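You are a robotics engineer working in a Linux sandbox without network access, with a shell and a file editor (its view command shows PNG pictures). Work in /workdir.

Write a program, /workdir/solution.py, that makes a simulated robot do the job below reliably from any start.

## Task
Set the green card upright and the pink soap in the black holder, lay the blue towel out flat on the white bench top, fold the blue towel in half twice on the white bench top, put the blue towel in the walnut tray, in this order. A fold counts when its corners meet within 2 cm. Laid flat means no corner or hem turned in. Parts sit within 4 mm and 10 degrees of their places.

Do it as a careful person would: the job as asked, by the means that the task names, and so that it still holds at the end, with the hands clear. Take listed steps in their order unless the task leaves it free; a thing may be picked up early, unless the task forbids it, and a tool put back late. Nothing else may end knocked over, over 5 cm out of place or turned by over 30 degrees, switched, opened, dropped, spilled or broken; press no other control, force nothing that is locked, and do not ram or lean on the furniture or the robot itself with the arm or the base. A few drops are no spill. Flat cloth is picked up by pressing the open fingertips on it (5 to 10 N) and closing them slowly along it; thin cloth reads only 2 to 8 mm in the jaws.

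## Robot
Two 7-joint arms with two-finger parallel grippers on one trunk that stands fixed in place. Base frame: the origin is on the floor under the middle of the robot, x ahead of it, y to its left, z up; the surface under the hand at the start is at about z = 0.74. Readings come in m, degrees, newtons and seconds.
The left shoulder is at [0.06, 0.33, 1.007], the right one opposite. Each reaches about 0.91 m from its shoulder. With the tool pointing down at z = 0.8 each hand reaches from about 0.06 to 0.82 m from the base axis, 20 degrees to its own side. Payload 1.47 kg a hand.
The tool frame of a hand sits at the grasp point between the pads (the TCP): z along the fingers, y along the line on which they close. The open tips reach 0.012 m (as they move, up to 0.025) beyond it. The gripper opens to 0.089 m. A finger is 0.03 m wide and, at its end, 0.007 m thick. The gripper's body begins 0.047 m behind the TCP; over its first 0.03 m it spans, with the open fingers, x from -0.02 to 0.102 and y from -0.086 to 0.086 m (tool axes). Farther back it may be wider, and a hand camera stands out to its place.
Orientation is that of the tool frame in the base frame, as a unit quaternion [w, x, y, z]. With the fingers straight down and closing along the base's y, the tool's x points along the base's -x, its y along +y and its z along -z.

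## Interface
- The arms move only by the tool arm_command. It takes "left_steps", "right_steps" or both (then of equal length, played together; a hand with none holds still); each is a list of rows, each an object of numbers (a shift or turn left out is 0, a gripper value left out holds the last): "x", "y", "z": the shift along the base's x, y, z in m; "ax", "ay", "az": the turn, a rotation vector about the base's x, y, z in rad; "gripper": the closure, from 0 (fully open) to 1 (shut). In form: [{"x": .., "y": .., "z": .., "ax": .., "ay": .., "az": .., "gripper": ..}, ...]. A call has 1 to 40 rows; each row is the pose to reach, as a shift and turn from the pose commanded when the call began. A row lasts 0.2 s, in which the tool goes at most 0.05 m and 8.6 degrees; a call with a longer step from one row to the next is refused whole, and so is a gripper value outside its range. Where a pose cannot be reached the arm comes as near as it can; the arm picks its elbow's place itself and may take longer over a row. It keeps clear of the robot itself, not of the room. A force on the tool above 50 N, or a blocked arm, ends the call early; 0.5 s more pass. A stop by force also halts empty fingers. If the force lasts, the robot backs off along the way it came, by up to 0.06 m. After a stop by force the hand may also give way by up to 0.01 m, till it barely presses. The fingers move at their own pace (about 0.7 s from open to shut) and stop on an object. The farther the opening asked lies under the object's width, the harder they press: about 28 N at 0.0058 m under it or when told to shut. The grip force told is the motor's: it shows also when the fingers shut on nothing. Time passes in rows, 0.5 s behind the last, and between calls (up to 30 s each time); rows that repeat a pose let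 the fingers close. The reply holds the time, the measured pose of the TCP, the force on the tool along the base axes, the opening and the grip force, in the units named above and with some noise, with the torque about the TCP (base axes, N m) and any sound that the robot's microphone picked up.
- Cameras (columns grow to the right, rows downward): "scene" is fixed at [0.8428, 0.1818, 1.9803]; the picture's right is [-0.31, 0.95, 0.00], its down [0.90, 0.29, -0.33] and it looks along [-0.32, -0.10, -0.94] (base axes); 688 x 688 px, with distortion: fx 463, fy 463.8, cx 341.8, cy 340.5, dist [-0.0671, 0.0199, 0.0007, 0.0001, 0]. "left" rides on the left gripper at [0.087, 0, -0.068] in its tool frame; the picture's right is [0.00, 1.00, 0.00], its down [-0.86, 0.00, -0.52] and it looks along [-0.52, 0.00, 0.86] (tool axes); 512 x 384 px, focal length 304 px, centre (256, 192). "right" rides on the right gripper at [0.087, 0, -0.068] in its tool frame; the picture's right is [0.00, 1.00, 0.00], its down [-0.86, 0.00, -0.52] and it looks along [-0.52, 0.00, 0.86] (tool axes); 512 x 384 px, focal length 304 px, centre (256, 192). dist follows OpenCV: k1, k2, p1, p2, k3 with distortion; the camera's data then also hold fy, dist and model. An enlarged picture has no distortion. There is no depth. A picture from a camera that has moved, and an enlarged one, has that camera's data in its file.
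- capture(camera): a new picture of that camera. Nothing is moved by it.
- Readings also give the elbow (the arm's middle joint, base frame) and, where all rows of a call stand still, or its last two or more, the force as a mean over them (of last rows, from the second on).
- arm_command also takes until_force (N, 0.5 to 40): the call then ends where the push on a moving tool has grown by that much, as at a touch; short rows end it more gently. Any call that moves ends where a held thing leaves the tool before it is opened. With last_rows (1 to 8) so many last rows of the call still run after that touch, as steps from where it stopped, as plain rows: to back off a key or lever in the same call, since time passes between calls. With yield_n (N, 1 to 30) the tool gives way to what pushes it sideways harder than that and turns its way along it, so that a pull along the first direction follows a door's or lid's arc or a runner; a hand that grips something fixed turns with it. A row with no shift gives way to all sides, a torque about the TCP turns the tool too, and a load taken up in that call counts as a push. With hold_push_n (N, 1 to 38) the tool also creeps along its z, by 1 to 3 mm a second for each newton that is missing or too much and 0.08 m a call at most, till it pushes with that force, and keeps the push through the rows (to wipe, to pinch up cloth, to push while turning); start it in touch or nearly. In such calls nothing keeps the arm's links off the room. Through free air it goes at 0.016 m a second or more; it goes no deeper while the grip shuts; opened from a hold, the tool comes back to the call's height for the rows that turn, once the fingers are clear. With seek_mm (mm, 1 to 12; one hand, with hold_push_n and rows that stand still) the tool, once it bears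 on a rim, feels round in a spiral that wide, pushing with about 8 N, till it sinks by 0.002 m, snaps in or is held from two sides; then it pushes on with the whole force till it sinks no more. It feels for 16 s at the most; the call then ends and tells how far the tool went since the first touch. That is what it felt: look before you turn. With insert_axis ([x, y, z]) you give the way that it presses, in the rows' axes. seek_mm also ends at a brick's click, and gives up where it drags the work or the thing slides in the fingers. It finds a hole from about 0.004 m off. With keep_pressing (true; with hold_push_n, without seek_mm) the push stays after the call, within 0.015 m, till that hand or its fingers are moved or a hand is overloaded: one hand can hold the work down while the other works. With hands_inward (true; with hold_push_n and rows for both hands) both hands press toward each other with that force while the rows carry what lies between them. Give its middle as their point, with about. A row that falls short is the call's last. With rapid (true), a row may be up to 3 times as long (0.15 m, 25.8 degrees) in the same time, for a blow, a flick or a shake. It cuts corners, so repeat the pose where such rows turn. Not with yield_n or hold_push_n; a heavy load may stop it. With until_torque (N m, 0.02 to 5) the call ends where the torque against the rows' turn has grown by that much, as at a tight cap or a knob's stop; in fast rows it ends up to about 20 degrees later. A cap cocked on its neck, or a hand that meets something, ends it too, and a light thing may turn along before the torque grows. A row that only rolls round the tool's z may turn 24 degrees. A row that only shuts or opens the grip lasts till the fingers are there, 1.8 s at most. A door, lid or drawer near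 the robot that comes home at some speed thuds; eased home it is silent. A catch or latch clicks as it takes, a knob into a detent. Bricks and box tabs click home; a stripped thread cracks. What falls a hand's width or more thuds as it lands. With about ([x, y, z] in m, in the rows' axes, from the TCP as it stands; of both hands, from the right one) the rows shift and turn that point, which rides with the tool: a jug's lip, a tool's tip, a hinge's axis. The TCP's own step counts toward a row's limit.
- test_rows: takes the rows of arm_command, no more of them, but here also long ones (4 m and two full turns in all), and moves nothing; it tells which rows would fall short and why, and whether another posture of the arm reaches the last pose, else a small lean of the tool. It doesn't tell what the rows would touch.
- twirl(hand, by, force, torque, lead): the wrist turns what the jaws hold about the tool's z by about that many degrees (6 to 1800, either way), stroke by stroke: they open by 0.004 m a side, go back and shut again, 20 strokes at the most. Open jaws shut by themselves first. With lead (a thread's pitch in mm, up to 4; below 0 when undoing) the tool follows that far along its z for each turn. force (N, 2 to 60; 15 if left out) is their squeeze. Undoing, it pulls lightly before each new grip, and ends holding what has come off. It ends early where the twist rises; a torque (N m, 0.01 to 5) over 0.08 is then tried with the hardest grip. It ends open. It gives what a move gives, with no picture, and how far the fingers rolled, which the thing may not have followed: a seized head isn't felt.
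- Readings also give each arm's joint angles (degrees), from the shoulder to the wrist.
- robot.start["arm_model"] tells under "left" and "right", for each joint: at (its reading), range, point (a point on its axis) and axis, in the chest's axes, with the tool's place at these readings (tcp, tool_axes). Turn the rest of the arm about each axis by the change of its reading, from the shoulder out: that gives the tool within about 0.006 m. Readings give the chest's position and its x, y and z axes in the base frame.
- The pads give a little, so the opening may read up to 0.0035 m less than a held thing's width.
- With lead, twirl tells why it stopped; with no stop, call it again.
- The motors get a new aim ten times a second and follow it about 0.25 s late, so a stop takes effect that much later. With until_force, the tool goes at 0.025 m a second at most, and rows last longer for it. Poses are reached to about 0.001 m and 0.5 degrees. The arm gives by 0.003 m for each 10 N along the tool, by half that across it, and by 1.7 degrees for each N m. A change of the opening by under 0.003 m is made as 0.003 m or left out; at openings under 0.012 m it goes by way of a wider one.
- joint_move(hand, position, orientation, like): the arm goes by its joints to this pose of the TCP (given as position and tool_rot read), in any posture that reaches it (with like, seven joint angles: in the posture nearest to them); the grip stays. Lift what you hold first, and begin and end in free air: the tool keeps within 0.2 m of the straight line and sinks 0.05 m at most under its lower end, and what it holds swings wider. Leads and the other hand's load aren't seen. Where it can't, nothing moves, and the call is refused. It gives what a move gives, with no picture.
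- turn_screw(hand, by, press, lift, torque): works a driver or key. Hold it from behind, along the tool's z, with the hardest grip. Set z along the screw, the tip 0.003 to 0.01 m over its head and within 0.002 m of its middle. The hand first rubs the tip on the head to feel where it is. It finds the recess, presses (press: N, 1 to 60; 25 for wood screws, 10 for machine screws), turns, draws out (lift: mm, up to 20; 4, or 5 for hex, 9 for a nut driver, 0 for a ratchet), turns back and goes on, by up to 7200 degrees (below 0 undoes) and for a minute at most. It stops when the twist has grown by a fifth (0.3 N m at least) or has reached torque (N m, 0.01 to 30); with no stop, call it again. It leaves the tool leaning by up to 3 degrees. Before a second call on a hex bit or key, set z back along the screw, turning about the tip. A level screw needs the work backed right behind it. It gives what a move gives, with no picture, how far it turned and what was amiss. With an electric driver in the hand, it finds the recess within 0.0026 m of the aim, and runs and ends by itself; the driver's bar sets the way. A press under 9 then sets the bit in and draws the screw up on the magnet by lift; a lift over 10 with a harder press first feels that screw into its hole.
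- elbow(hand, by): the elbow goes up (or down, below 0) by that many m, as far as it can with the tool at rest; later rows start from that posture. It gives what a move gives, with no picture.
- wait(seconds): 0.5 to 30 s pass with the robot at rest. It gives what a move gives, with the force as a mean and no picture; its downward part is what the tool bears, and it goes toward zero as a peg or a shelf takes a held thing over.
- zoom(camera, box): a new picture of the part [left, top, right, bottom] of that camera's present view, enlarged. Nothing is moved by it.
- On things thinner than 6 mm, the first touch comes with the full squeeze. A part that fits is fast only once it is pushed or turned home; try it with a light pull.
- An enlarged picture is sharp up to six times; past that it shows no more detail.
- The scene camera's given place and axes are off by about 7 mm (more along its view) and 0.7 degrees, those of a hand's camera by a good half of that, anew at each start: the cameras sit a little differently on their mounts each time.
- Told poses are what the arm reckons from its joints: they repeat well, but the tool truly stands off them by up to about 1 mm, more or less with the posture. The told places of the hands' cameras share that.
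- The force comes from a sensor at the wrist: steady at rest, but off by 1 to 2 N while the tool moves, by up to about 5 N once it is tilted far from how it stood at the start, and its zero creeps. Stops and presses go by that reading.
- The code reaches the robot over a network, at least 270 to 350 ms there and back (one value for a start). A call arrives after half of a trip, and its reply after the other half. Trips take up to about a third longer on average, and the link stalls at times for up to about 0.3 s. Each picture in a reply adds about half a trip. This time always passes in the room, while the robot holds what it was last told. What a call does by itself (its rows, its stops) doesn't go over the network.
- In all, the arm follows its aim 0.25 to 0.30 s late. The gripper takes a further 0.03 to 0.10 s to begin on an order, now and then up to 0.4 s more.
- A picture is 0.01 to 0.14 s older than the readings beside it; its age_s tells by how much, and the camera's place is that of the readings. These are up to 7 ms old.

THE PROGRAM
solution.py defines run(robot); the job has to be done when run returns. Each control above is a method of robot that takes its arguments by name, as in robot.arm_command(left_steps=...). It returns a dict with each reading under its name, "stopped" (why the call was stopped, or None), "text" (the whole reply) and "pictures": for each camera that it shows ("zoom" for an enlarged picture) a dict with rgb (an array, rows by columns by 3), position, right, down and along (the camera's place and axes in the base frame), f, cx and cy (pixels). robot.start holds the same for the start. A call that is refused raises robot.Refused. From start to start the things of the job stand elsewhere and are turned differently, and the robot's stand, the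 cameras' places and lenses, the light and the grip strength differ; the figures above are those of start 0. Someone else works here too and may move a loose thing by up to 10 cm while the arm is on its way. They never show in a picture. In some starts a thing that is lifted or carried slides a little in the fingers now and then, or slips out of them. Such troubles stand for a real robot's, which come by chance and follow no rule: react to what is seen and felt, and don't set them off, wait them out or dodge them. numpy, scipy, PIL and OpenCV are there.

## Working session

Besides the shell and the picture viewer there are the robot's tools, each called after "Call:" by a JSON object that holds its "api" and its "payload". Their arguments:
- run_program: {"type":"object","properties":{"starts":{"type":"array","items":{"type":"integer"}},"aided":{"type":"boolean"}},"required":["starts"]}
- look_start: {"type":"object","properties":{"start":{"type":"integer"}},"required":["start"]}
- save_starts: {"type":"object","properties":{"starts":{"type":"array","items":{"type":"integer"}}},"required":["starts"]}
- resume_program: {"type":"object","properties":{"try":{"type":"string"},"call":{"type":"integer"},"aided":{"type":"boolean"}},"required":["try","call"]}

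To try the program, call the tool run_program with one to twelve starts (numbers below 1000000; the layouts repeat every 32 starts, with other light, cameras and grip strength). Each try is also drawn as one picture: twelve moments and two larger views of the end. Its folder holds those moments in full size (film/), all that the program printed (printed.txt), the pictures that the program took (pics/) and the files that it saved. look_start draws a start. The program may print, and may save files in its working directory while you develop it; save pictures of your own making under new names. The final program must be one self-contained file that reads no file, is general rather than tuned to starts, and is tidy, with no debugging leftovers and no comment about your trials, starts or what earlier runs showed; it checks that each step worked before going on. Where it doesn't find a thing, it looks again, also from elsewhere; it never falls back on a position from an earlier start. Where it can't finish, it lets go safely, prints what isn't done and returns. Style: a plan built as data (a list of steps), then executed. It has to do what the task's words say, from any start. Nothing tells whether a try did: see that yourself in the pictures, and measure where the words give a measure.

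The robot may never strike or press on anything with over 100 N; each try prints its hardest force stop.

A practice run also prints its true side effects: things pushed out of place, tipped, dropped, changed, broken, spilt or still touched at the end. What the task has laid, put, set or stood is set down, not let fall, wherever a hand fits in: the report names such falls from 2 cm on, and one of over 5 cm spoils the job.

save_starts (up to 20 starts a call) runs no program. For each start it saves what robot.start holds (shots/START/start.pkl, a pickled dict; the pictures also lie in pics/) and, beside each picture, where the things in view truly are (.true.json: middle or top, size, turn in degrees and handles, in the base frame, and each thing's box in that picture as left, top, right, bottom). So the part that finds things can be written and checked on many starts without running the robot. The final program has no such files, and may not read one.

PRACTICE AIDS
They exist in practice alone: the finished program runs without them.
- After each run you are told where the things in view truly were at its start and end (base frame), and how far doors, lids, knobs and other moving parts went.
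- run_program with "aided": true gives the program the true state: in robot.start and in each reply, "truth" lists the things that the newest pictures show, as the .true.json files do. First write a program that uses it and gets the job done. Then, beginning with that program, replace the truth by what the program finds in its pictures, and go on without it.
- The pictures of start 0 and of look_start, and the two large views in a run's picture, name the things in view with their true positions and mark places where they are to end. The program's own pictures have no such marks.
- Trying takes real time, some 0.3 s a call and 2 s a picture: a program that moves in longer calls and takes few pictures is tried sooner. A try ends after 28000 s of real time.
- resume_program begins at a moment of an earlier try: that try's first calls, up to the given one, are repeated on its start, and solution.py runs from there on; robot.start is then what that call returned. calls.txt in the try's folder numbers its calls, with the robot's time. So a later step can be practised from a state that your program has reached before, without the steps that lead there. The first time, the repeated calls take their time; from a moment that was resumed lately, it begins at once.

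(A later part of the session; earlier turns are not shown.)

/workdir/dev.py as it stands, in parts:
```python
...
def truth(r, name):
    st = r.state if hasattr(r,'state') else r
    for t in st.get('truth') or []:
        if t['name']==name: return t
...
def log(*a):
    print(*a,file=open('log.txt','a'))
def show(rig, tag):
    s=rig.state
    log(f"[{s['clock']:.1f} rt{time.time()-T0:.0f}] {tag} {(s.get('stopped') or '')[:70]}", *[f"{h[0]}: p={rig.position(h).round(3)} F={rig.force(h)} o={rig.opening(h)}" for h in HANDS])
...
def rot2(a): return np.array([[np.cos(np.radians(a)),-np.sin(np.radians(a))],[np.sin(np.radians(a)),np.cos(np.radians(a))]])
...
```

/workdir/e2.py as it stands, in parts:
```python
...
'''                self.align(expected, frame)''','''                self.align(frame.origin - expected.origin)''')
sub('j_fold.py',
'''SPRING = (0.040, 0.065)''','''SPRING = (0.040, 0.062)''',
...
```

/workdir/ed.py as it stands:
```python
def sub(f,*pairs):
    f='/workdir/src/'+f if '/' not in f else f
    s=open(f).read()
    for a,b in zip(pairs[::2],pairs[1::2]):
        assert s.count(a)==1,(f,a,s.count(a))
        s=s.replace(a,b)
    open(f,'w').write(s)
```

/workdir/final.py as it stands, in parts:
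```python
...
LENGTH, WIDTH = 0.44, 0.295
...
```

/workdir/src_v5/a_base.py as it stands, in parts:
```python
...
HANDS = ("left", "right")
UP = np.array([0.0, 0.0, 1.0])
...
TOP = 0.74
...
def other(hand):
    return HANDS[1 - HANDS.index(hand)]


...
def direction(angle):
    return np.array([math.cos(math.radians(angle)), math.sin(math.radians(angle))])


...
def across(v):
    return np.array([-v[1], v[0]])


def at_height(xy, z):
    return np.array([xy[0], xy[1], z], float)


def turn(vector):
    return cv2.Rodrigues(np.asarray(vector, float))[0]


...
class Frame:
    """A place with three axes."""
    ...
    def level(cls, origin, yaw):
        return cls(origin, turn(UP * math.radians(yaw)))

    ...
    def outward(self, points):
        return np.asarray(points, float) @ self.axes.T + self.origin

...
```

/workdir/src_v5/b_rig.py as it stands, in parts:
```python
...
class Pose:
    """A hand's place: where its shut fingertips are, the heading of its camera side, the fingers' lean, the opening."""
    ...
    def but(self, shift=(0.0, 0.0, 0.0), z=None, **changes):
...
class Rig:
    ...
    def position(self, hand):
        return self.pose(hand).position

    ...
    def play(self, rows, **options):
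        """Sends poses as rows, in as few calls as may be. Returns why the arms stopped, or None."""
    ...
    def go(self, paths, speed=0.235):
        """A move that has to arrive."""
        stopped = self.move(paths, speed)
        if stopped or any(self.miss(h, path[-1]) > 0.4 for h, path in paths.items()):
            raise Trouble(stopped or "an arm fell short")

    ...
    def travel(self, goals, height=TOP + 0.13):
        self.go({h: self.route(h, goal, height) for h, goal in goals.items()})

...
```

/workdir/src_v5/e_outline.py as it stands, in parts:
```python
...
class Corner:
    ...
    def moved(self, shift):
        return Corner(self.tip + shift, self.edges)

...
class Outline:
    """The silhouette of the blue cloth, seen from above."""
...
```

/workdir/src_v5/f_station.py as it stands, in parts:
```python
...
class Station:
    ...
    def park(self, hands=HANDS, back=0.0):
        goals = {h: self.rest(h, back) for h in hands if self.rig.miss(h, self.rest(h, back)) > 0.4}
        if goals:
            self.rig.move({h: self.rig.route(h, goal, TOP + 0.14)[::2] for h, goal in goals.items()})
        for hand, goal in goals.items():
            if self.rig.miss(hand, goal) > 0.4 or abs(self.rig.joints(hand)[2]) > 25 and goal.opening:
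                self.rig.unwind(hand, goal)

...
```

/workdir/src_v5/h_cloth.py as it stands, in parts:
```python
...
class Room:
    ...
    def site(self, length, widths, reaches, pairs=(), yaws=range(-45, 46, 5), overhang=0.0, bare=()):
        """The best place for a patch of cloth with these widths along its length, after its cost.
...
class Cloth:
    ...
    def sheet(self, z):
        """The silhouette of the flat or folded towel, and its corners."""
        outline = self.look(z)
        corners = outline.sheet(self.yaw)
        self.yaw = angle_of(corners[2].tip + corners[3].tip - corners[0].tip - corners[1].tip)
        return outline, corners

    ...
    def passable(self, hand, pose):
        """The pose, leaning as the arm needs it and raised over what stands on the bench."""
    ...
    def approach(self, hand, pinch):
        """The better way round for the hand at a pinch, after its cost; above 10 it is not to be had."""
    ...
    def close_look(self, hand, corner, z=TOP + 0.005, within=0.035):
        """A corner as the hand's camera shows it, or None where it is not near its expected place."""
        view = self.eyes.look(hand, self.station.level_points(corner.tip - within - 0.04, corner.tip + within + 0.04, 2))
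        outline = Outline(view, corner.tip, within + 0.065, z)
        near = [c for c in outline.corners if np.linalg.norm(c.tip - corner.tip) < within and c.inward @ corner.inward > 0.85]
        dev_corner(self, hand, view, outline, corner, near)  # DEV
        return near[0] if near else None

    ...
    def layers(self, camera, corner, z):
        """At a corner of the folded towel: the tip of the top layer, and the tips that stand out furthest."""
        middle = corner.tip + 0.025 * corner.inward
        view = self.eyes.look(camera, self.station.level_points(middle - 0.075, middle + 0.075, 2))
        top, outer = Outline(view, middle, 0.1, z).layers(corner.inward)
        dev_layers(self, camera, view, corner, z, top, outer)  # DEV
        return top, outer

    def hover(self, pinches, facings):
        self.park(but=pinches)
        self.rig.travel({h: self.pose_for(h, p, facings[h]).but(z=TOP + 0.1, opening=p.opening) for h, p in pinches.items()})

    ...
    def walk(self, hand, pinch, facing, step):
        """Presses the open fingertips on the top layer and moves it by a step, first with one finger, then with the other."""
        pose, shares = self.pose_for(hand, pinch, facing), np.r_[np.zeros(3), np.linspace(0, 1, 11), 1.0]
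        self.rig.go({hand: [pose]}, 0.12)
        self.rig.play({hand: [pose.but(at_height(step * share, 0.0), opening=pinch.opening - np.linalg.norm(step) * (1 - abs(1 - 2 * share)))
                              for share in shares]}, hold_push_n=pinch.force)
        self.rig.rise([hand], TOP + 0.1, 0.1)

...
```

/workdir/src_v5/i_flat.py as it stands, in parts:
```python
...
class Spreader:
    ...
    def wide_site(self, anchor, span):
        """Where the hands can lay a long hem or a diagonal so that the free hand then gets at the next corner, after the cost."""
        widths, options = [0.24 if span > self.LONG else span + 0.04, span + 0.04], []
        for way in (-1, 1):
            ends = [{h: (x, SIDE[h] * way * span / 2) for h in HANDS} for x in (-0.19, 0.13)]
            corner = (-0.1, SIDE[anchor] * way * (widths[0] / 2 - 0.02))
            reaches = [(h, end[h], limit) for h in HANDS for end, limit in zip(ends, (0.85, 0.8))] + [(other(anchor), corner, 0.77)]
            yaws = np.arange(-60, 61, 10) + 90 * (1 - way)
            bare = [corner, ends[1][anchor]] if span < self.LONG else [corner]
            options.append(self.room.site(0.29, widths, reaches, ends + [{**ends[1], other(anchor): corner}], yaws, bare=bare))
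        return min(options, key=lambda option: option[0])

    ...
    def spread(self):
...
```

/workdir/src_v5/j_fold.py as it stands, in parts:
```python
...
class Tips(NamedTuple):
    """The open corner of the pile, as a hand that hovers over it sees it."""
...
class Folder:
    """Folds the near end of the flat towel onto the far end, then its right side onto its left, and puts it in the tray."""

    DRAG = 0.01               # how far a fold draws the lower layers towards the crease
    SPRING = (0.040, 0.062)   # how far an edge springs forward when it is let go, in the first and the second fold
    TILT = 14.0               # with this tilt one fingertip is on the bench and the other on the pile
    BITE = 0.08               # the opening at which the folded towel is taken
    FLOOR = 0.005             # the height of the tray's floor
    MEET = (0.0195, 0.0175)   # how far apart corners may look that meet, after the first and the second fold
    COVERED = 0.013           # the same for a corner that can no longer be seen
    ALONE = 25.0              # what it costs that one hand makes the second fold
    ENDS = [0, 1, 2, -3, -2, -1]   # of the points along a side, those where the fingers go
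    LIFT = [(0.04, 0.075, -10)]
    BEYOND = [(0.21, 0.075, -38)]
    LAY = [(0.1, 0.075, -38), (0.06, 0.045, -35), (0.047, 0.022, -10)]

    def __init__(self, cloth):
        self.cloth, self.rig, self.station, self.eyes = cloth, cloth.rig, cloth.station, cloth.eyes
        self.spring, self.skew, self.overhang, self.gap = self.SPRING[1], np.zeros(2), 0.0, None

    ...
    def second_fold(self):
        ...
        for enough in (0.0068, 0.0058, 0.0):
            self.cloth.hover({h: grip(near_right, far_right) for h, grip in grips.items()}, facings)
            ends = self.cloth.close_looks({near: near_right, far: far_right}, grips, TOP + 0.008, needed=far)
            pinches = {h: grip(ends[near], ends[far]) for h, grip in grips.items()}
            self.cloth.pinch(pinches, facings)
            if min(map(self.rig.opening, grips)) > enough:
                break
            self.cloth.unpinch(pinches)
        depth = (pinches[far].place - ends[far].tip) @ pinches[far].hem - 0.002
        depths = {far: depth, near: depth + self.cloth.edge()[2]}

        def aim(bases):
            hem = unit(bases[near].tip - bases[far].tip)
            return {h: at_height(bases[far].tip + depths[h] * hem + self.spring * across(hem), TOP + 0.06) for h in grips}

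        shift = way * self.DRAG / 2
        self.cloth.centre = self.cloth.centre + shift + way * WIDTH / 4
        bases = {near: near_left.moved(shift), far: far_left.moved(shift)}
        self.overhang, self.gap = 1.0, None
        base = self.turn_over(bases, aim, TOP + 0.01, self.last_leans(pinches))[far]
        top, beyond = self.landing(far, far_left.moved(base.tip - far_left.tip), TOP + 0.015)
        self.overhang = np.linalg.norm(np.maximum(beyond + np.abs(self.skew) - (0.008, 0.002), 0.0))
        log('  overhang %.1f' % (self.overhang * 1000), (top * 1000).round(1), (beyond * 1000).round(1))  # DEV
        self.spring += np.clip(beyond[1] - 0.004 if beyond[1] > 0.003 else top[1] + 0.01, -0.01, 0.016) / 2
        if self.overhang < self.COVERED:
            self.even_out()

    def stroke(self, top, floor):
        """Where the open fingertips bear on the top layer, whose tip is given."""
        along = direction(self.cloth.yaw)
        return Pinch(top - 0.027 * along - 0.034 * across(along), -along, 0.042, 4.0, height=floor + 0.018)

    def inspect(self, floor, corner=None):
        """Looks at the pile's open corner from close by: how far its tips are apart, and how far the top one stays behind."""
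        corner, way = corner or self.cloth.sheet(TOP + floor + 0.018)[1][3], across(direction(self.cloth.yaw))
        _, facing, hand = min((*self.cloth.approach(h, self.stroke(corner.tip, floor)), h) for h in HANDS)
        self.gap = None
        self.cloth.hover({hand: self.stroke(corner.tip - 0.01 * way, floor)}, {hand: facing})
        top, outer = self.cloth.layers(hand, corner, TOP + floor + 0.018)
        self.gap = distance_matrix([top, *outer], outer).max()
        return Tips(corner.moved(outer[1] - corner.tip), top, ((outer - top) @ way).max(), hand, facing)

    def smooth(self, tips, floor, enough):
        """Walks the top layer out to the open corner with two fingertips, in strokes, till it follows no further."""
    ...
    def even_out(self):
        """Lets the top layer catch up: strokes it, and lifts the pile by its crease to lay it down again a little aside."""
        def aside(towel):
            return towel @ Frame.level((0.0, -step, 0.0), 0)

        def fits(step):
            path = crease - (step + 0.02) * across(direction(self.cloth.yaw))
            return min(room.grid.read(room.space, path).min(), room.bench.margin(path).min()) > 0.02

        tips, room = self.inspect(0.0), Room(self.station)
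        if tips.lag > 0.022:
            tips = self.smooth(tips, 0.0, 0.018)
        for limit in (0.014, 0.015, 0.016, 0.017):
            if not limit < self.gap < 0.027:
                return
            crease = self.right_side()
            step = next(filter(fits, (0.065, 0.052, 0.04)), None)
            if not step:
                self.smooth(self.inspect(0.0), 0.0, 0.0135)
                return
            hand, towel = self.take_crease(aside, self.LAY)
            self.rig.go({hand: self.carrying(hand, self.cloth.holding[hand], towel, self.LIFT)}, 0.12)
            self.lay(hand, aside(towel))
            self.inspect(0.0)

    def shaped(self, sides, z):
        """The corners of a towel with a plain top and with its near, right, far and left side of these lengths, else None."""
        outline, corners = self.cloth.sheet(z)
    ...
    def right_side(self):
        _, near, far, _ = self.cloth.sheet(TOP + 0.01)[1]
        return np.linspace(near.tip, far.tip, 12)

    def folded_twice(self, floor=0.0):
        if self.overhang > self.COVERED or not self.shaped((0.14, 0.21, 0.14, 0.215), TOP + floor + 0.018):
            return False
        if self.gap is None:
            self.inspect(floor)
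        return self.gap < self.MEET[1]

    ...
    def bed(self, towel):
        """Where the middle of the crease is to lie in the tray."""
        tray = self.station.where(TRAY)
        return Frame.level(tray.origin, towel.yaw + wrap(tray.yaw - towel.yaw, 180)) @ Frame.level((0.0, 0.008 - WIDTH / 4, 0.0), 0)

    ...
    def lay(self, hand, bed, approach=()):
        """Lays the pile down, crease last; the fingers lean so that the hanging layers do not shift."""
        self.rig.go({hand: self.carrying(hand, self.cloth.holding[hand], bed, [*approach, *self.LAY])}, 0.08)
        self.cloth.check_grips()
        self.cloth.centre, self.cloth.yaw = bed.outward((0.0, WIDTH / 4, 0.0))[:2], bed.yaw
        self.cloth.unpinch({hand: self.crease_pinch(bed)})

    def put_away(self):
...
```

```bash
cd /workdir; sed -n '/^class Eyes/,$p' src/c_view.py; sed -n '/^class Pose/,/^class Chain/p' src/a_base.py; sed -n '/^class Rig/,$p' src/b_rig.py
```

```text
class Eyes:
    """The three cameras, with what has been learnt of their colour casts and mounts."""

    FINGERTIPS = np.array([[0.0124, -0.0506, 0.012], [0.0124, 0.0506, 0.012]])

    def __init__(self, rig, pictures):
        self.rig = rig
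        self.whole = {camera: View(picture) for camera, picture in pictures.items()}
        self.mount = {h: rig.tool(h).inverse() @ Frame(self.whole[h].position, self.whole[h].axes) for h in HANDS}
        self.cast = {camera: np.ones(3) for camera in pictures}
        self.offset = {camera: np.zeros(3) for camera in pictures}

    def correct(self, camera, view):
        view.cast = self.cast[camera]
        if camera == "scene":
            view.position = view.position + self.offset[camera]
            for solid in self.rig.solids("left") + self.rig.solids("right"):
                view.hide(solid)
            return view
        tool, opening = self.rig.tool(camera), self.rig.opening(camera)
        view.position = view.position + tool.axes @ self.offset[camera]
        for side in (-1, 1):
            inner, tip = side * (opening / 2 - 0.001), tip_reach(opening) + 0.001
            end = box_corners([(-0.017, inner, -0.035), (0.017, inner + side * 0.011, tip)])
            knuckle = box_corners([(-0.02, inner, -0.045), (0.02, inner + side * 0.035, -0.028)])
            view.hide(tool.outward(np.vstack([end, knuckle])))
        return view

    def look(self, camera, points=None):
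        """A new picture, enlarged to the part that holds these points."""
        if points is None:
            return self.correct(camera, View(self.rig.call("capture", camera=camera)["pictures"][camera]))
        whole = copy(self.whole[camera])
        if camera in HANDS:
            frame = self.rig.tool(camera) @ self.mount[camera]
            whole.position, whole.axes = frame.origin, frame.axes
        pixels = np.clip(whole.project(points), 0, whole.size)
        size = whole.size * np.clip(np.max(np.ptp(pixels, axis=0) / whole.size), 1 / 6, 1.0)
        low = np.clip((pixels.min(0) + pixels.max(0) - size) / 2, 0, whole.size - size)
        reply = self.rig.call("zoom", camera=camera, box=np.round(np.r_[low, low + size]).astype(int).tolist())
        return self.correct(camera, View(reply["pictures"]["zoom"]))

    def balance(self, camera, view, points):
        """Takes the colour seen at these points for white."""
        pixels = np.round(view.project(points)).astype(int)
        columns, rows = pixels[view.inside(pixels)].T
        white = np.median(view.rgb[rows, columns], axis=0) + 4.0
        self.cast[camera] = white / white[1]

    def gauge(self, hand, view):
        """Finds the camera's true place on the hand from the open fingertips, seen against the bare bench."""
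        tool, rays = self.rig.tool(hand), []
        for tip in self.FINGERTIPS:
            low = np.round(view.project(tool.outward(tip))).astype(int) - [45, 35]
            part = view.rgb[low[1]:low[1] + 70, low[0]:low[0] + 90].max(-1).astype(np.float32)
            part = cv2.resize(part, None, fx=4, fy=4, interpolation=cv2.INTER_LINEAR)
            labels = ndimage.label(part < (np.percentile(part, 2) + np.median(part)) / 2)[0]
            dark = labels == np.argmax(np.bincount(labels[-1, 60:-60], minlength=2)[1:]) + 1
            top = np.argmax(dark.sum(1) > 24)
            if not 8 < top < 260 or not 40 < dark[top + 7].sum() < 120:
                return False
            pixel = np.array([np.argwhere(dark[top + 2:top + 8])[:, 1].mean() + 0.5, top]) / 4 - 0.5 + low
            rays.append(unit(view.rays(pixel) @ tool.axes))
        normals = np.array([np.eye(3) - np.outer(ray, ray) for ray in rays])
        gaps = np.einsum("nij,nj->ni", normals, self.FINGERTIPS - tool.inward(view.position))
        offset = np.linalg.solve(normals.sum(0), gaps.sum(0))
        if np.linalg.norm(offset) > 0.025 or np.abs(normals @ offset - gaps).max() > 0.0015:
            return False
        self.offset[hand] = self.offset[hand] + offset
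        return True
class Rig:
    """The robot's calls, with its newest readings."""

    def __init__(self, robot):
        self.robot = robot
        self.state, self.loads = dict(robot.start), {}
        chest = np.array(self.state["chest position"], float)
        self.chain = {h: Chain(robot.start["arm_model"][h], chest, self.state["chest axes"]) for h in HANDS}

    def call(self, control, **arguments):
        reply = getattr(self.robot, control)(**arguments)
        self.state.update(reply)
        return reply

    def tool(self, hand):
        w, x, y, z = self.state[hand + "_tool_rot"]
        return Frame(self.state[hand + "_position"], Rotation.from_quat([x, y, z, w]).as_matrix())

    def pose(self, hand):
        return Pose.of(self.tool(hand))

    def position(self, hand):
        return self.pose(hand).position

    def opening(self, hand):
        return self.state[hand + "_opening"]

    def force(self, hand):
        return np.array(self.state[hand + "_ft_force"], float)

    def joints(self, hand):
        return np.array(self.state[hand + "_joint angles"], float)

    def solids(self, hand):
        """Sets of points whose hulls hold the arm's links, the hand and its camera."""
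        joints, tool = self.chain[hand].forward(np.radians(self.joints(hand)))[2], self.tool(hand)
        ball = 0.068 * np.array([unit(way) for way in product((-1, 0, 1), repeat=3)])
        line = [joints[0], joints[3], joints[4], joints[5], joints[6], tool.outward(UP * -0.14)]
        links = [np.vstack([a + ball, b + ball]) for a, b in zip(line, line[1:])]
        parts = [[(-0.02, -0.03, -0.05), (0.02, 0.03, TIPS)], [(-0.04, -0.065, -0.14), (0.04, 0.065, -0.03)],
                 [(0.0, -0.025, -0.1), (0.115, 0.025, -0.045)]]
        return links + [tool.outward(box_corners(part)) for part in parts]

    def roll(self, hand, pose):
        """The wrist's turn away from its middle."""
        return wrap(pose.heading - self.chain[hand].azimuth(pose.position))

    def leaning(self, hand, pose, line=None):
        """The pose with the fingers swung out or in, along `line` if given, as far as the arm needs to reach it."""
        outward = unit((pose.position - self.chain[hand].shoulder)[:2])
        way = outward if line is None else line * np.copysign(1.0, line @ outward)
        leans = pose.lean + np.outer(sorted(range(55, -26, -1), key=abs), way)
        return pose.but(lean=leans[np.argmin(self.chain[hand].overreach(pose.position, leans))], opening=pose.opening)

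    def gap(self, poses, forearms=True):
        """The room between the arms, with these hands at these poses and any other where it is."""
        balls = []
        for hand, chain in self.chain.items():
            pose = poses.get(hand) or self.pose(hand)
            balls.append(np.column_stack([pose.tool.outward(Pose.BALLS[:, :3]), Pose.BALLS[:, 3]]))
            joints = chain.solve(pose.tcp, pose.axes) if forearms else None
            if joints is not None:
                elbow, wrist = chain.forward(joints)[2][[3, 5]]
                balls[-1] = np.vstack([balls[-1], np.insert(np.linspace(elbow, wrist, 8), 3, 0.06, axis=1)])
        return (distance_matrix(balls[0][:, :3], balls[1][:, :3]) - balls[0][:, 3:] - balls[1][:, 3]).min()

    def between(self, hand, a, b, share):
        """The pose part way from a to b, with the wrist turning the way that its range allows."""
        chain = self.chain[hand]
        sweep = wrap(chain.azimuth(b.position) - chain.azimuth(a.position)) + self.roll(hand, b) - self.roll(hand, a)
        return Pose(a.position + share * (b.position - a.position), a.heading + share * sweep,
                    a.lean + share * (b.lean - a.lean), b.opening)

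    def sample(self, paths, speed):
        """Poses one row apart along the hands' paths."""
        last = {h: self.pose(h) for h in paths}
        rows = {h: [] for h in paths}
        for leg in range(max(len(p) for p in paths.values())):
            goals = {h: p[min(leg, len(p) - 1)] for h, p in paths.items()}
            count = 1
            for h, goal in goals.items():
                half = self.between(h, last[h], goal, 0.5)
                spin = 2 * math.hypot(half.heading - last[h].heading, np.linalg.norm(half.lean - last[h].lean))
                shift = np.linalg.norm(goal.position - last[h].position) + TIPS * math.radians(spin) * 0.5
                count = max(count, math.ceil(shift / min(0.2 * speed, 0.045)), math.ceil(spin / 7.5))
            for h, goal in goals.items():
                rows[h] += [self.between(h, last[h], goal, (i + 1) / count) for i in range(count)]
            last = goals
        return rows

    @staticmethod
    def row(pose, tool):
        values = np.r_[pose.tcp - tool.origin, turn_vector(pose.axes @ tool.axes.T)]
        row = dict(zip(("x", "y", "z", "ax", "ay", "az"), values.tolist()))
        if pose.opening is not None:
            row["gripper"] = float(np.clip(1.0 - pose.opening / MAX_OPENING, 0.0, 1.0))
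        return row

    def miss(self, hand, pose):
        """How far the hand is from a pose, in rows."""
        tool = self.tool(hand)
        spin = np.degrees(np.linalg.norm(turn_vector(pose.axes @ tool.axes.T)))
        return max(np.linalg.norm(pose.tcp - tool.origin) / 0.05, spin / 8.6)

    def play(self, rows, **options):
        """Sends poses as rows, in as few calls as may be. Returns why the arms stopped, or None."""
        rows = {h: list(poses) for h, poses in rows.items()}
        while all(rows.values()):
            gap = max(self.miss(h, poses[0]) for h, poses in rows.items())
            if gap > 1.8:
                return "an arm fell short"
            steps = {}
            for h, poses in rows.items():
                if gap > 0.98:
                    poses.insert(0, self.between(h, self.pose(h), poses[0], 0.5))
                tool = self.tool(h)
                near = takewhile(lambda p: np.linalg.norm(turn_vector(p.axes @ tool.axes.T)) < 2.8, poses[:40])
                steps[h] = [self.row(pose, tool) for pose in near]
            count = min(len(s) for s in steps.values())
            reply = self.call("arm_command", **{h + "_steps": s[:count] for h, s in steps.items()}, **options)
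            if reply["stopped"]:
                for hand in rows:
                    if f"({hand} hand): the held thing left" in reply["stopped"]:
                        self.loads.pop(hand, None)
                return reply["stopped"]
            rows = {h: poses[count:] for h, poses in rows.items()}
        return None

    def move(self, paths, speed=0.235, **options):
        rows = self.sample(paths, speed)
        room = min(self.gap(dict(zip(rows, poses)), False) for poses in zip(*rows.values()))
        if room < min(0.005, self.gap({}, False) - 0.002):
            return "the hands would meet"
        return self.play(rows, **options)

    def go(self, paths, speed=0.235):
        """A move that has to arrive."""
        stopped = self.move(paths, speed)
        if stopped or any(self.miss(h, path[-1]) > 0.4 for h, path in paths.items()):
            raise Trouble(stopped or "an arm fell short")

    def route(self, hand, goal, height):
        """Up to a safe height, over, and down to the goal."""
        start, goal = self.pose(hand), self.leaning(hand, goal)
        if np.linalg.norm((goal.position - start.position)[:2]) < 0.012 and abs(wrap(goal.heading - start.heading)) < 6:
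            return [goal] * 3
        return [self.leaning(hand, start.but(z=max(height, start.position[2]))),
                self.leaning(hand, goal.but(z=max(height, goal.position[2]), opening=goal.opening)), goal]

    def travel(self, goals, height=TOP + 0.13):
        self.go({h: self.route(h, goal, height) for h, goal in goals.items()})

    def grip(self, openings):
        self.play({h: [self.pose(h).but(opening=opening)] for h, opening in openings.items()})

    def rise(self, hands, z, speed=0.18):
        low = [h for h in hands if self.position(h)[2] < z - 0.005]
        if low:
            self.play(self.sample({h: [self.leaning(h, self.pose(h).but(z=z))] for h in low}, speed))

    def raise_elbows(self, hands):
        for hand in hands:
            if abs(np.sin(np.radians(self.joints(hand)[1:3])).prod()) > 0.22:
                self.call("elbow", hand=hand, by=0.3)

    def unwind(self, hand, pose):
        """Goes to a pose by the joints, ending with the elbow up."""
        self.rise([hand], TOP + 0.18)
        if self.position(hand)[2] < TOP + 0.14:
            raise Trouble(f"the {hand} hand cannot rise")
        joints = self.chain[hand].solve(pose.tcp, pose.axes)
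        x, y, z, w = Rotation.from_matrix(pose.axes).as_quat().tolist()
        try:
            self.call("joint_move", hand=hand, position=pose.tcp.tolist(), orientation=[w, x, y, z],
                      like=np.degrees(joints).tolist())
        except self.robot.Refused:
            self.move({hand: [pose]})
```

```bash
cd /workdir; grep -n "SPRING = " src_v4/j_fold.py; grep -n "SPRING" e2.py; cat > e3.py <<'E'
from ed import sub
sub('j_fold.py',
"SPRING = (0.040, 0.062)","SPRING = (0.040, 0.059)",
"""    MEET = (0.0195, 0.0175)   # how far apart corners may look that meet, after the first and the second fold
    COVERED = 0.013           # the same for a corner that can no longer be seen
""","""    MEET = (0.0195, 0.0187)   # how far apart corners may look that meet, after the first and the second fold
    COVERED = 0.016           # the same for a corner that can no longer be seen
    CREEP = 0.0015            # how far the upper layers creep along the crease when the pile is lifted and laid
""",
"""self.spring, self.skew, self.overhang, self.gap = self.SPRING[1], np.zeros(2), 0.0, None""",
"""self.spring, self.skew, self.overhang, self.gap = self.SPRING[1], np.zeros(2), np.zeros(2), None""",
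"@ pinches[far].hem - 0.002","@ pinches[far].hem + 0.003",
"self.overhang, self.gap = 1.0, None","self.overhang, self.gap = np.ones(2), None",
"""        self.overhang = np.linalg.norm(np.maximum(beyond + np.abs(self.skew) - (0.008, 0.002), 0.0))
        log('  overhang %.1f' % (self.overhang * 1000), (top * 1000).round(1), (beyond * 1000).round(1))  # DEV
        self.spring += np.clip(beyond[1] - 0.004 if beyond[1] > 0.003 else top[1] + 0.01, -0.01, 0.016) / 2
        if self.overhang < self.COVERED:
""","""        self.overhang = beyond + np.abs(self.skew) * (1.0, 0.5)
        log('  overhang', (self.overhang * 1000).round(1), (top * 1000).round(1), (beyond * 1000).round(1))  # DEV
        self.spring += np.clip(beyond[1] - 0.006 if beyond[1] > 0.003 else top[1] + 0.01, -0.01, 0.016) / 3
        if np.linalg.norm(self.overhang) < self.COVERED:
""",
'''    def inspect(self, floor, corner=None):
        """Looks at the pile's open corner from close by: how far its tips are apart, and how far the top one stays behind."""
        corner, way = corner or self.cloth.sheet(TOP + floor + 0.018)[1][3], across(direction(self.cloth.yaw))
        _, facing, hand = min((*self.cloth.approach(h, self.stroke(corner.tip, floor)), h) for h in HANDS)
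        self.gap = None
        self.cloth.hover({hand: self.stroke(corner.tip - 0.01 * way, floor)}, {hand: facing})
        top, outer = self.cloth.layers(hand, corner, TOP + floor + 0.018)
        self.gap = distance_matrix([top, *outer], outer).max()
        return Tips(corner.moved(outer[1] - corner.tip), top, ((outer - top) @ way).max(), hand, facing)
''','''    def vantage(self, hand, corner, place):
        """Takes the hand to a place that is given from a corner of the pile, along and across the towel."""
        towel = Frame.level(at_height(corner.tip, TOP), self.cloth.yaw)
        self.cloth.park(but=[hand])
        pose = self.cloth.passable(hand, Pose(towel.outward(place), towel.yaw))
        self.rig.travel({hand: pose.but(opening=0.042)}, TOP + (0.1 if self.rig.position(hand)[2] < TOP + 0.11 else 0.13))

    def undermost(self, hand, corner, floor):
        """The tip of the lowest layer, seen at a slant from under the others; None where it does not show."""
        self.vantage(hand, corner, (0.035, 0.125, 0.065))
        return self.cloth.close_look(hand, corner, TOP + floor + 0.002, 0.04)

    def inspect(self, floor, corner=None, slant=False):
        """Looks at the pile's open corner from close by: how far its tips are apart, and how far the top one stays behind."""
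        corner = corner or self.cloth.sheet(TOP + floor + 0.018)[1][3]
        axes = turn(UP * math.radians(self.cloth.yaw))[:2, :2]
        _, facing, hand = min((*self.cloth.approach(h, self.stroke(corner.tip, floor)), h) for h in HANDS)
        self.gap = None
        self.vantage(hand, corner, (-0.048, 0.0, 0.1))
        top, outer = self.cloth.layers(hand, corner, TOP + floor + 0.018)
        corner = corner.moved(outer[1] - corner.tip)
        seen = self.undermost(hand, corner, floor) if slant else None
        lowest = seen.tip if seen else axes @ ((outer @ axes).max(0) - self.overhang)
        self.gap = distance_matrix([top, *outer], [lowest, *outer]).max()
        dev_gap(self, top, outer, lowest, seen)  # DEV
        return Tips(corner, top, ((outer - top) @ axes[:, 1]).max(), hand, facing)
''',
"""        for limit in (0.014, 0.015, 0.016, 0.017):
            if not limit < self.gap < 0.027:
                return
            crease = self.right_side()
            step = next(filter(fits, (0.065, 0.052, 0.04)), None)
            if not step:
                self.smooth(self.inspect(0.0), 0.0, 0.0135)
                return
""","""        for limit in (0.0155, 0.0165, 0.017, 0.0175):
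            if not limit < self.gap < 0.028:
                return
            crease = self.right_side()
            step = next(filter(fits, (0.065, 0.052, 0.04)), None)
            if not step:
                break
""",
"""            self.lay(hand, aside(towel))
            self.inspect(0.0)
""","""            self.lay(hand, aside(towel))
            self.inspect(0.0)
        if self.gap > 0.0165:
            self.smooth(self.inspect(0.0), 0.0, 0.012)
""",
"""        if self.overhang > self.COVERED or not self.shaped((0.14, 0.21, 0.14, 0.215), TOP + floor + 0.018):
            return False
        if self.gap is None:
            self.inspect(floor)
""","""        if self.overhang.max() > 0.03 or not self.shaped((0.14, 0.21, 0.14, 0.215), TOP + floor + 0.018):
            return False
        if self.gap is None or floor:
            self.inspect(floor, slant=bool(floor))
""",
"""        self.cloth.centre, self.cloth.yaw = bed.outward((0.0, WIDTH / 4, 0.0))[:2], bed.yaw
""","""        self.cloth.centre, self.cloth.yaw = bed.outward((0.0, WIDTH / 4, 0.0))[:2], bed.yaw
        self.overhang = self.overhang + (self.CREEP, 0.0)
""")
sub('h_cloth.py',
"""        top, outer = Outline(view, middle, 0.1, z).layers(corner.inward)
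""","""        top, outer = Outline(view, middle, 0.1, z).layers(corner.inward)
        top = top + (view.position[:2] - top) * (z - TOP) / 2.5 / (view.position[2] - z)   # it lies over the plane of the others
""",
"""        self.rig.go({hand: [pose]}, 0.12)
        self.rig.play({hand: [pose.but(at_height(step""","""        self.rig.go({hand: [pose.but(UP * 0.04, opening=pose.opening), pose]}, 0.12)
        self.rig.play({hand: [pose.but(at_height(step""")
sub('i_flat.py',
"""            options.append(self.room.site(0.29, widths, reaches, ends + [{**ends[1], other(anchor): corner}], yaws, bare=bare))
""","""            cost, site = self.room.site(0.29, widths, reaches, ends + [{**ends[1], other(anchor): corner}], yaws, bare=bare)
            options.append((cost + 2.5 * (way > 0 and span > self.LONG), site))   # a diagonal opens better when it trails away
""")
E
python3 e3.py; cat >> dev.py <<'E'
def dev_gap(F,top,outer,lowest,seen):
    t=truth(F.rig,'blue towel'); R=rot2(F.cloth.yaw)
    if not t or 'own_corners' not in t: return log('  GAP %.1f'%(F.gap*1000),'seen' if seen else 'kept',((lowest-top)@R*1000).round().tolist())
    C=np.array(t['own_corners']); C=C[np.argsort(C[:,2])]
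    log('  GAP %.1f'%(F.gap*1000),'TRUE %.1f'%(spread(C)*1000),'seen' if seen else 'kept','base err',((lowest-C[0,:2])@R*1000).round().astype(int).tolist(),'top err',((top-C[-1,:2])@R*1000).round().astype(int).tolist(),'outer err',(((outer@R).max(0)-(C[:,:2]@R).max(0))*1000).round().astype(int).tolist(),((C[1:,:2]-C[0,:2])@R*1000).round().astype(int).tolist())
E
python3 build.py; python3 chk.py; sed -n '/^class Pose/,$p' src/a_base.py src/b_rig.py | head -75; sed -n '/def park/,/def /p' src/f_station.py
```

```text
9:    SPRING = (0.040, 0.065)   # how far an edge springs forward when it is let go, in the first and the second fold
22:'''SPRING = (0.040, 0.065)''','''SPRING = (0.040, 0.062)''',
2340 lines
undefined set()
unused []
unused stores {'_'} set()
longest 143
class Pose:
    """A hand's place: where its shut fingertips are, the heading of its camera side, the fingers' lean, the opening."""

    BALLS = np.array([(0.0, 0.0, 0.0, 0.03), (0.0, -0.03, -0.05, 0.03), (0.0, 0.03, -0.05, 0.03), (0.085, 0.0, -0.07, 0.03),
                      (0.0, 0.0, -0.1, 0.05), (0.0, 0.0, -0.17, 0.055), (0.0, 0.0, -0.24, 0.06)])

    def __init__(self, position, heading, lean=(0.0, 0.0), opening=None):
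        self.position = np.array(position, float)
        self.heading = float(heading)
        self.lean = np.array(lean, float)
        self.opening = opening

    @classmethod
    def of(cls, tool):
        fingers = tool.axes[:, 2]
        lean = unit(fingers[:2]) * math.degrees(math.atan2(np.linalg.norm(fingers[:2]), -fingers[2]))
        upright = turn(np.radians([-lean[1], lean[0], 0.0])) @ tool.axes
        return cls(tool.origin + TIPS * fingers, angle_of(upright[:, 0]), lean)

    @cached_property
    def axes(self):
        return tool_axes(self.heading, self.lean)

    @property
    def tcp(self):
        return self.position - TIPS * self.axes[:, 2]

    @property
    def tool(self):
        return Frame(self.tcp, self.axes)

    def but(self, shift=(0.0, 0.0, 0.0), z=None, **changes):
        fields = dict(position=self.position, heading=self.heading, lean=self.lean, opening=None)
        fields.update(changes)
        pose = Pose(**fields)
        pose.position += shift
        if z is not None:
            pose.position[2] = z
        return pose

    def clearance(self, points, opening):
        """The least distance from the hand, with its camera, to these points."""
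        if not len(points):
            return 1.0
        local, half = self.tool.inward(points), opening / 2
        local[:, 1] = np.abs(local[:, 1])
        parts = np.array([[(-0.016, 0.0, -0.03), (0.016, half + 0.012, tip_reach(opening))],
                          [(-0.02, 0.0, -0.2), (0.02, half + 0.042, -0.022)],
                          [(-0.04, 0.0, -0.2), (0.105, 0.045, -0.047)]])
        outside = np.maximum(parts[:, :1] - local, local - parts[:, 1:])
        return float((np.linalg.norm(np.maximum(outside, 0), axis=2) + np.minimum(outside.max(2), 0)).min())


class Rig:
    """The robot's calls, with its newest readings."""

    def __init__(self, robot):
        self.robot = robot
        self.state, self.loads = dict(robot.start), {}
        chest = np.array(self.state["chest position"], float)
        self.chain = {h: Chain(robot.start["arm_model"][h], chest, self.state["chest axes"]) for h in HANDS}

    def call(self, control, **arguments):
        reply = getattr(self.robot, control)(**arguments)
        self.state.update(reply)
        return reply

    def tool(self, hand):
        w, x, y, z = self.state[hand + "_tool_rot"]
        return Frame(self.state[hand + "_position"], Rotation.from_quat([x, y, z, w]).as_matrix())

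    def pose(self, hand):
        return Pose.of(self.tool(hand))

    def position(self, hand):
    def park(self, hands=HANDS, back=0.0):
        goals = {h: self.rest(h, back) for h in hands if self.rig.miss(h, self.rest(h, back)) > 0.4}
        if goals:
            self.rig.move({h: self.rig.route(h, goal, TOP + 0.14)[::2] for h, goal in goals.items()})
        for hand, goal in goals.items():
            if self.rig.miss(hand, goal) > 0.4 or abs(self.rig.joints(hand)[2]) > 25 and goal.opening:
                self.rig.unwind(hand, goal)

    def prepare(self):
```

```bash
cd /workdir; cat > e4.py <<'E'
from ed import sub
sub('j_fold.py',
"def vantage(self, hand, corner, place):","def vantage(self, hand, corner, place, swing=0.0):",
"Pose(towel.outward(place), towel.yaw))","Pose(towel.outward(place), towel.yaw + swing))",
"self.rig.travel({hand: pose.but(opening=0.042)}, TOP + (0.1 if self.rig.position(hand)[2] < TOP + 0.11 else 0.13))","self.rig.travel({hand: pose.but(opening=0.042)})",
"(0.035, 0.125, 0.065))","(0.043, 0.107, 0.05), 12)")
E
python3 e4.py; W=210 ./lg.sh 139 174 | sed -n '1,/STEP 3/p' | cut -c1-210 | grep -v "^ survey" | head -90; cat src/g_parts.py
```

```text
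== 174
[0 rt0] CK 0 STEP 0 get ready
[22 rt20] CK 13 STEP 1 set the green card upright in the 
 load green card 2.2 lean [0. 0.] left
TROUBLE the card does not come free of what it stands in
FAILED set the green card upright in the black holder
[66 rt56] CK 32 STEP 1 set the green card upright in the 
 load green card 1.6 lean [0. 0.] left
TROUBLE the card does not come free of what it stands in
FAILED set the green card upright in the black holder
[94 rt80] CK 45 STEP 1 set the green card upright in the 
 load green card 0.1 lean [0. 0.] left
seated green card 1.0 [ 1.4847 -0.7127 -0.3641] 1.291298353529868 -0.17820087386019168
[142 rt122] CK 70 STEP 2 set the pink soap in the black hol
TROUBLE the pink soap does not sit well in the hand
FAILED set the pink soap in the black holder
[158 rt143] CK 79 STEP 2 set the pink soap in the black hol
TROUBLE the pink soap does not sit well in the hand
FAILED set the pink soap in the black holder
[168 rt152] CK 85 STEP 2 set the pink soap in the black hol
TROUBLE the pink soap does not sit well in the hand
FAILED set the pink soap in the black holder
[180 rt162] CK 91 STEP 2 set the pink soap in the black hol
TROUBLE the pink soap is not in the hand
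FAILED set the pink soap in the black holder
[193 rt173] CK 99 STEP 2 set the pink soap in the black hol
 load pink soap 0.5 lean [0. 0.] left
TROUBLE stopped in row 6 (left hand): the held thing left the tool
FAILED set the pink soap in the black holder
[213 rt191] CK 110 STEP 2 set the pink soap in the black hol
 load pink soap 0.5 lean [ 0. -0.] left
TROUBLE stopped in row 6 (left hand): the held thing left the tool
FAILED set the pink soap in the black holder
[233 rt211] CK 121 STEP 2 set the pink soap in the black hol
 load pink soap 0.7 lean [ 0. -0.] left
TROUBLE stopped in row 4 (left hand): the held thing left the tool
FAILED set the pink soap in the black holder
[253 rt228] CK 132 STEP 2 set the pink soap in the black hol
 load pink soap -0.1 lean [ 0. -0.] left
TROUBLE stopped in row 6 (left hand): the held thing left the tool
FAILED set the pink soap in the black holder
[274 rt246] CK 143 STEP 2 set the pink soap in the black hol
TROUBLE the pink soap is not in the hand
FAILED set the pink soap in the black holder
[332 rt316] CK 179 STEP 2 set the pink soap in the black hol
 load pink soap 0.2 lean [0. 0.] left
seated pink soap 1.0 [ 0.8789 -4.4752 0.5571] 0.04992535382477066 -0.3672844498219945
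[390 rt364] CK 208 STEP 3 lay the blue towel out flat


# ---------------------------------------------------------------- the card and the soap

class Part:
    """A thing that goes into the holder, and how it is handled."""

    def __init__(self, shape, seat, sink, leeway, grasp_height, turns, spare, slant):
        self.shape, self.seat, self.sink, self.leeway = shape, seat, sink, leeway
        self.grasp_height, self.turns, self.spare, self.slant = grasp_height, turns, spare, slant

    def width(self, turn_by):
        return self.shape.size[0 if turn_by % 180 else 1]


CARD_PART = Part(CARD, Holder.SLOT, sink=0.014, leeway=(0.0025, 0.004, 0.005), grasp_height=0.039,
                 turns=(0, 180), spare=0.02, slant=4.5)
SOAP_PART = Part(SOAP, Holder.RECESS, sink=0.0055, leeway=(0.004, 0.008, 0.006), grasp_height=0.0035,
                 turns=(90, 270, 0, 180), spare=0.013, slant=30.0)


class Fitter:
    """Sets parts into the holder."""

    def __init__(self, station):
        self.station, self.rig, self.eyes = station, station.rig, station.eyes
        self.trued, self.depth_error = {}, 0.0
        self.taken_from, self.off_middle = None, 0.0

    def choose_hand(self, part):
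        if self.station.held:
            return next(iter(self.station.held))
        places = [self.station.where(shape).outward(UP * part.grasp_height) for shape in (part.shape, HOLDER)]
        return min(HANDS, key=lambda h: max(self.rig.chain[h].overreach(place, np.zeros(2)) for place in places))

    def awkwardness(self, hand, pose, opening, obstacles):
        roll = abs(self.rig.roll(hand, pose))
        return roll / 180 + 5 * (roll > 170) + 1000 * max(0.0, 0.006 - pose.clearance(obstacles, opening))

    def grasp(self, hand, part, frame):
        """The best pose in which to take a part, and by how much it is turned against the part."""
        obstacles = self.station.obstacles([part.shape]) if part.shape is SOAP else []
        options = []
        for turn_by in part.turns:
            opening = part.width(turn_by) + part.spare
            pose = Pose(frame.outward(UP * part.grasp_height), frame.yaw + turn_by, opening=opening)
            line = direction(pose.heading)
            slant = np.clip(self.rig.leaning(hand, pose).lean @ across(line), -part.slant, part.slant)
            pose = self.rig.leaning(hand, pose.but(lean=slant * across(line), opening=opening), line)
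            uneven = opening * abs(pose.axes[2, 1])
            cost = self.awkwardness(hand, pose, opening, obstacles) + 2 * (turn_by not in part.turns[:2]) + 500 * uneven
            options.append((cost, turn_by, pose.but(UP * max(0.0, uneven / 2 - 0.003), opening=opening)))
        return min(options, key=lambda option: option[:2])[1:]

    def take(self, hand, part, lift=0.03):
        """Grips and lifts a part. Returns whether this grasp will do for setting it in."""
        def hover(frame):
            height = max(frame.origin[2] + part.shape.size[2] + 0.03, TOP + 0.09)
            return self.grasp(hand, part, frame)[1].but(z=height, opening=0.075)

        frame = self.station.home_in(hand, part.shape, hover)
        (turn_by, pose), unloaded = self.grasp(hand, part, frame), self.rig.force(hand)[2]
        above = pose.but(z=frame.origin[2] + part.shape.size[2] + 0.008, opening=pose.opening)
        self.rig.go({hand: self.rig.route(hand, above.but(z=self.rig.position(hand)[2], opening=pose.opening), 0) + [above]}, 0.12)
        if self.rig.move({hand: [pose]}, 0.025, until_force=6):
            raise Trouble(f"the fingers met something beside the {part.shape.name}")
        self.rig.play({hand: [pose.but(opening=part.width(turn_by) + gap) for gap in (0.009, 0.005)]
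                       + [pose.but(opening=max(0.0, part.width(turn_by) - 0.008))] * 3})
        upright = Pose(UP * (pose.position[2] - frame.origin[2]), turn_by,
                       (pose.lean @ direction(pose.heading)) * direction(turn_by))
        self.station.held[hand], self.depth_error = (part.shape, upright.tool.inverse()), 0.0
        self.taken_from = part, frame
        self.measure_grip(hand, part)
        if part.shape is SOAP:
            self.depth_error = self.station.held[hand][1].origin[2] - upright.tool.inverse().origin[2]
            self.station.held[hand] = part.shape, upright.tool.inverse()
        self.rig.go({hand: [pose.but(UP * min(lift, 0.016))] + [self.rig.leaning(hand, pose.but(UP * lift))] * 3}, 0.06)
        log('  load', part.shape.name, round(unloaded - self.rig.force(hand)[2], 1), 'lean', pose.lean.round(), hand)  # DEV
        if unloaded - self.rig.force(hand)[2] > 1.5 and part.shape is CARD:
            self.press(hand, pose, 3.5)
            self.release(hand, part, frame)
            raise Trouble("the card does not come free of what it stands in")
        del self.station.things[part.shape]
        return turn_by in part.turns[:2]

    def lose(self, hand, part):
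        """Opens the empty fingers and takes them up."""
        del self.station.held[hand]
        self.station.things.pop(part.shape, None)
        self.rig.grip({hand: part.width(0) + part.spare})
        self.rig.rise([hand], TOP + 0.11)
        raise Trouble(f"the {part.shape.name} is not in the hand")

    def measure_grip(self, hand, part):
        """Sees anew how a part sits between the fingers."""
        if self.rig.opening(hand) < min(part.shape.size[:2]) - 0.005:
            self.lose(hand, part)
        tool = self.rig.tool(hand)
        expected = tool @ self.station.held[hand][1]
        view = self.eyes.look(hand, part.shape.corners(expected, 0.012))
        if part.shape is SOAP:
            view.clear[:] = 1
        frame, share = part.shape.fit(view, expected, part.shape.colour(view), (0.004, 0.004, 0.002, 0.02, 0.02, 0.005))
        log('in hand', share, (tool.inverse() @ frame).origin * 1000, np.degrees(turn_vector(expected.axes.T @ frame.axes)))  # DEV
        if not np.any(part.shape.colour(view) > 0.5):
            self.lose(hand, part)
        if share < 0.3:
            raise Trouble(f"the {part.shape.name} does not sit well in the hand")
        self.station.held[hand] = part.shape, Frame(-UP * self.depth_error, np.eye(3)) @ tool.inverse() @ frame

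    def holding_at(self, hand, frame):
        """The pose of the hand that puts the held part there."""
        return Pose.of(frame @ self.station.held[hand][1].inverse())

    def seat(self, hand, part, holder):
        """The held part's frame in its seat, the way round that suits the hand."""
        def cost(frame):
            pose = self.holding_at(hand, frame)
            return self.awkwardness(hand, pose, 0.0, []) + 2 * (part.shape is SOAP and direction(pose.heading) @ holder.axes[:2, 1] > 0)

        return min((holder @ Frame.level(part.seat, yaw) for yaw in (0, 180)), key=cost)

    def press(self, hand, pose, force):
        """Goes slowly to just under a pose, or till the push has grown by that force. Returns how far above the pose it ends."""
        self.rig.move({hand: [pose.but(UP * -0.002)]}, 0.008, until_force=force)
        log('lowered', force, (self.rig.position(hand) - pose.position) * 1000, self.rig.force(hand), str(self.rig.state['stopped'])[:20])  # DEV
        return self.rig.position(hand)[2] - pose.position[2]

    def lower(self, hand, pose, height):
        """Lowers a held part, gently from that height above a pose on. Returns how far above the pose it ends."""
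        now, start = self.rig.pose(hand), pose.but(UP * height)
        top = max(now.position[2], start.position[2])
        self.rig.go({hand: [now.but(z=top), start.but(z=top), start, start]}, 0.08)
        self.rig.go({hand: [start]})
        return self.press(hand, pose, 3.5)

    def insert_card(self, hand, seat):
        """Feels for the slot with one corner of the tilted card, then rights the card into it. Returns whether it went home."""
        def pose(end, y, z, tilt=8.0):
            corner = np.array([end * CARD.size[0] / 2, 0.0, 0.0])
            pivot = Frame(corner + (0.0, y, z), turn((0.0, math.radians(end * tilt), 0.0)))
            return self.holding_at(hand, seat @ pivot @ Frame.level(-corner, 0))

        def strain(end):
            return self.rig.chain[hand].overreach(pose(end, 0.0, 0.0).position, pose(end, 0.0, 0.0).lean)

        near, sink = np.sign(self.station.held[hand][1].axes[0, 0]), CARD_PART.sink
        end = min((near, -near), key=strain)
        rim = sink + self.lower(hand, pose(end, 0.005, sink - 0.002), 0.02) - 0.002
        for y in 0.0008 * np.array([0, 1, -1, 2, -2, 3, -3, 4, -4]):
            if self.lower(hand, pose(end, y, rim - 0.005), 0.008) < 0.001:
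                return any(self.press(hand, pose(end, y, rim - sink, 0.0), force) < 0.003 for force in (3.5, 9.0))
        return False

    def insert_soap(self, hand, seat):
        """Tries round the seat; where the soap's rounded edge is already past the rim, a push takes it home. Returns whether."""
        for offset in [(0, 0), (1, 0), (-1, 0), (0, 1), (0, -1), (1, 1), (-1, -1), (1, -1), (-1, 1)]:
            pose = self.holding_at(hand, seat @ Frame.level(at_height(offset, 0.0) * 0.0016, 0))
            left = self.lower(hand, pose, SOAP_PART.sink + 0.004)
            if left < 0.002 or left < SOAP_PART.sink and self.press(hand, pose, 10.0) < 0.003:
                return True
        return False

    def release(self, hand, part, frame):
        pose, width = self.rig.pose(hand), self.rig.opening(hand)
        self.rig.play({hand: [pose.but(opening=width + share * part.spare) for share in (0.3, 0.6, 1.0, 1.0)]})
        del self.station.held[hand]
        self.station.things[part.shape] = frame
        self.rig.go({hand: [self.rig.leaning(hand, pose.but(z=TOP + 0.11))]}, 0.12)

    def set_down(self, hand, part, frame):
        pose = self.holding_at(hand, frame)
        self.rig.travel({hand: pose.but(UP * 0.03)}, TOP + 0.13)
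        self.lower(hand, pose, part.sink + 0.001)
        self.release(hand, part, frame)

    def set_aside(self, hand, part):
        """Puts a held part down where the hand can take it from any side."""
        yaw = (self.rig.tool(hand) @ self.station.held[hand][1]).yaw
        self.set_down(hand, part, Frame.level(at_height(self.station.free_spots(hand, 0.1)[0], TOP), yaw))

    def put_back(self):
        """Returns a part that is still in a hand to where it was taken."""
        for hand in list(self.station.held):
            self.set_down(hand, *self.taken_from)

    def true_up(self, hand):
        """Corrects the hand camera's distance from the fingertips by what two opposite views of the holder disagree in."""
        line = unit(Eyes.FINGERTIPS.mean(0) - self.eyes.mount[hand].origin)
        for _ in range(3):
            places, drifts = [], []
            for roll in (-80, 80) if self.rig.roll(hand, self.rig.pose(hand)) < 0 else (80, -80):
                def hover(at):
                    heading = self.rig.chain[hand].azimuth(at.origin) + roll
                    return self.rig.leaning(hand, Pose(at_height(at.origin, TOP + 0.11), heading, opening=MAX_OPENING))

                places.append(self.station.home_in(hand, HOLDER, hover).outward(Holder.RECESS))
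                ray, shift = places[-1] - self.station.last_view.position, self.rig.tool(hand).axes @ line
                drifts.append(shift - ray * shift[2] / ray[2])
            gap, drift = places[1] - places[0], drifts[0] - drifts[1]
            distance = gap @ drift / (drift @ drift)
            log('true up', distance * 1000, (distance * drift - gap) * 1000)  # DEV
            if abs(distance) < 0.012 and np.linalg.norm(distance * drift - gap) < 0.004:
                self.eyes.offset[hand] = self.eyes.offset[hand] + distance * line
                self.trued[hand] = distance
                return

    def slide_card(self, hand):
        """Shifts the card along the slot by as much as it was seen to be off."""
        seat = self.station.things[HOLDER] @ Frame.level(Holder.SLOT, 0)
        error, self.off_middle = self.off_middle * seat.axes[:, 0], 0.0
        self.take(hand, CARD_PART, lift=0.004)
        self.lower(hand, self.rig.pose(hand).but(-error - UP * 0.004), 0.004)
        self.release(hand, CARD_PART, seat)

    def place(self, part):
        if any(load is not part.shape for load, _ in self.station.held.values()):
            self.put_back()
        hand = self.choose_hand(part)
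        if hand not in self.station.held:
            if hand not in self.trued:
                self.true_up(hand)
            if part.shape is CARD and self.in_holder(part):
                return self.slide_card(hand)
            if not self.take(hand, part):
                self.set_aside(hand, part)
                self.take(hand, part)
        insert = self.insert_card if part.shape is CARD else self.insert_soap
        for _ in range(2):
            holder = self.station.home_in(hand, HOLDER, lambda at: self.holding_at(hand, self.seat(hand, part, at)).but(z=TOP + 0.1))
            self.measure_grip(hand, part)
            dev_parts(self, hand, part, holder)  # DEV
            seat = self.seat(hand, part, holder)
            if insert(hand, seat):
                return self.release(hand, part, seat)
            self.rig.go({hand: [self.rig.pose(hand).but(z=TOP + 0.1)]}, 0.08)
        raise Trouble(f"the {part.shape.name} does not go into the holder")

    def in_holder(self, part):
        return self.station.level(part.shape) == TOP + part.seat[2]

    def seated(self, part):
        """Whether a hand's camera shows the part in its seat."""
        station, hand = self.station, self.choose_hand(part)
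        if station.held or not self.in_holder(part):
            return False

        def hover(holder):
            poses = [Pose(at_height(holder.outward(part.seat), TOP + 0.125), holder.yaw + turn_by, opening=MAX_OPENING)
                     for turn_by in (-90, -65, -115)]
            return self.rig.leaning(hand, next(p for p in poses if abs(self.rig.roll(hand, p)) < 168))

        seat = station.home_in(hand, HOLDER, hover) @ Frame.level(part.seat, 0)
        view = self.eyes.look(hand, part.shape.corners(seat, 0.02))
        shape, play = (SLOTTED_CARD, 0.02) if part.shape is CARD else (SUNK_SOAP, 0.003)
        frame, share = shape.fit(view, seat, shape.colour(view), (0.01, 0.003, 0.002, play, 0.03, 0.1))
        middle = seat.inward(frame.outward(UP * shape.bounds[1, 2] / 2)) - UP * shape.bounds[1, 2] / 2
        middle[2] += 0.8 * self.trued.get(hand, 0.0)   # that correction holds for places, not for heights
        log('seated', part.shape.name, share, middle * 1000, frame.tilt, wrap(frame.yaw - seat.yaw))  # DEV
        if share < 0.5:
            del station.things[part.shape]
            return False
        station.things[part.shape] = Frame.level(at_height(frame.origin, seat.origin[2]), frame.yaw)
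        self.off_middle = middle[0]
        return np.all(np.abs(middle) < part.leeway) and frame.tilt < 7.5 and abs(wrap(frame.yaw - seat.yaw)) < 7
```

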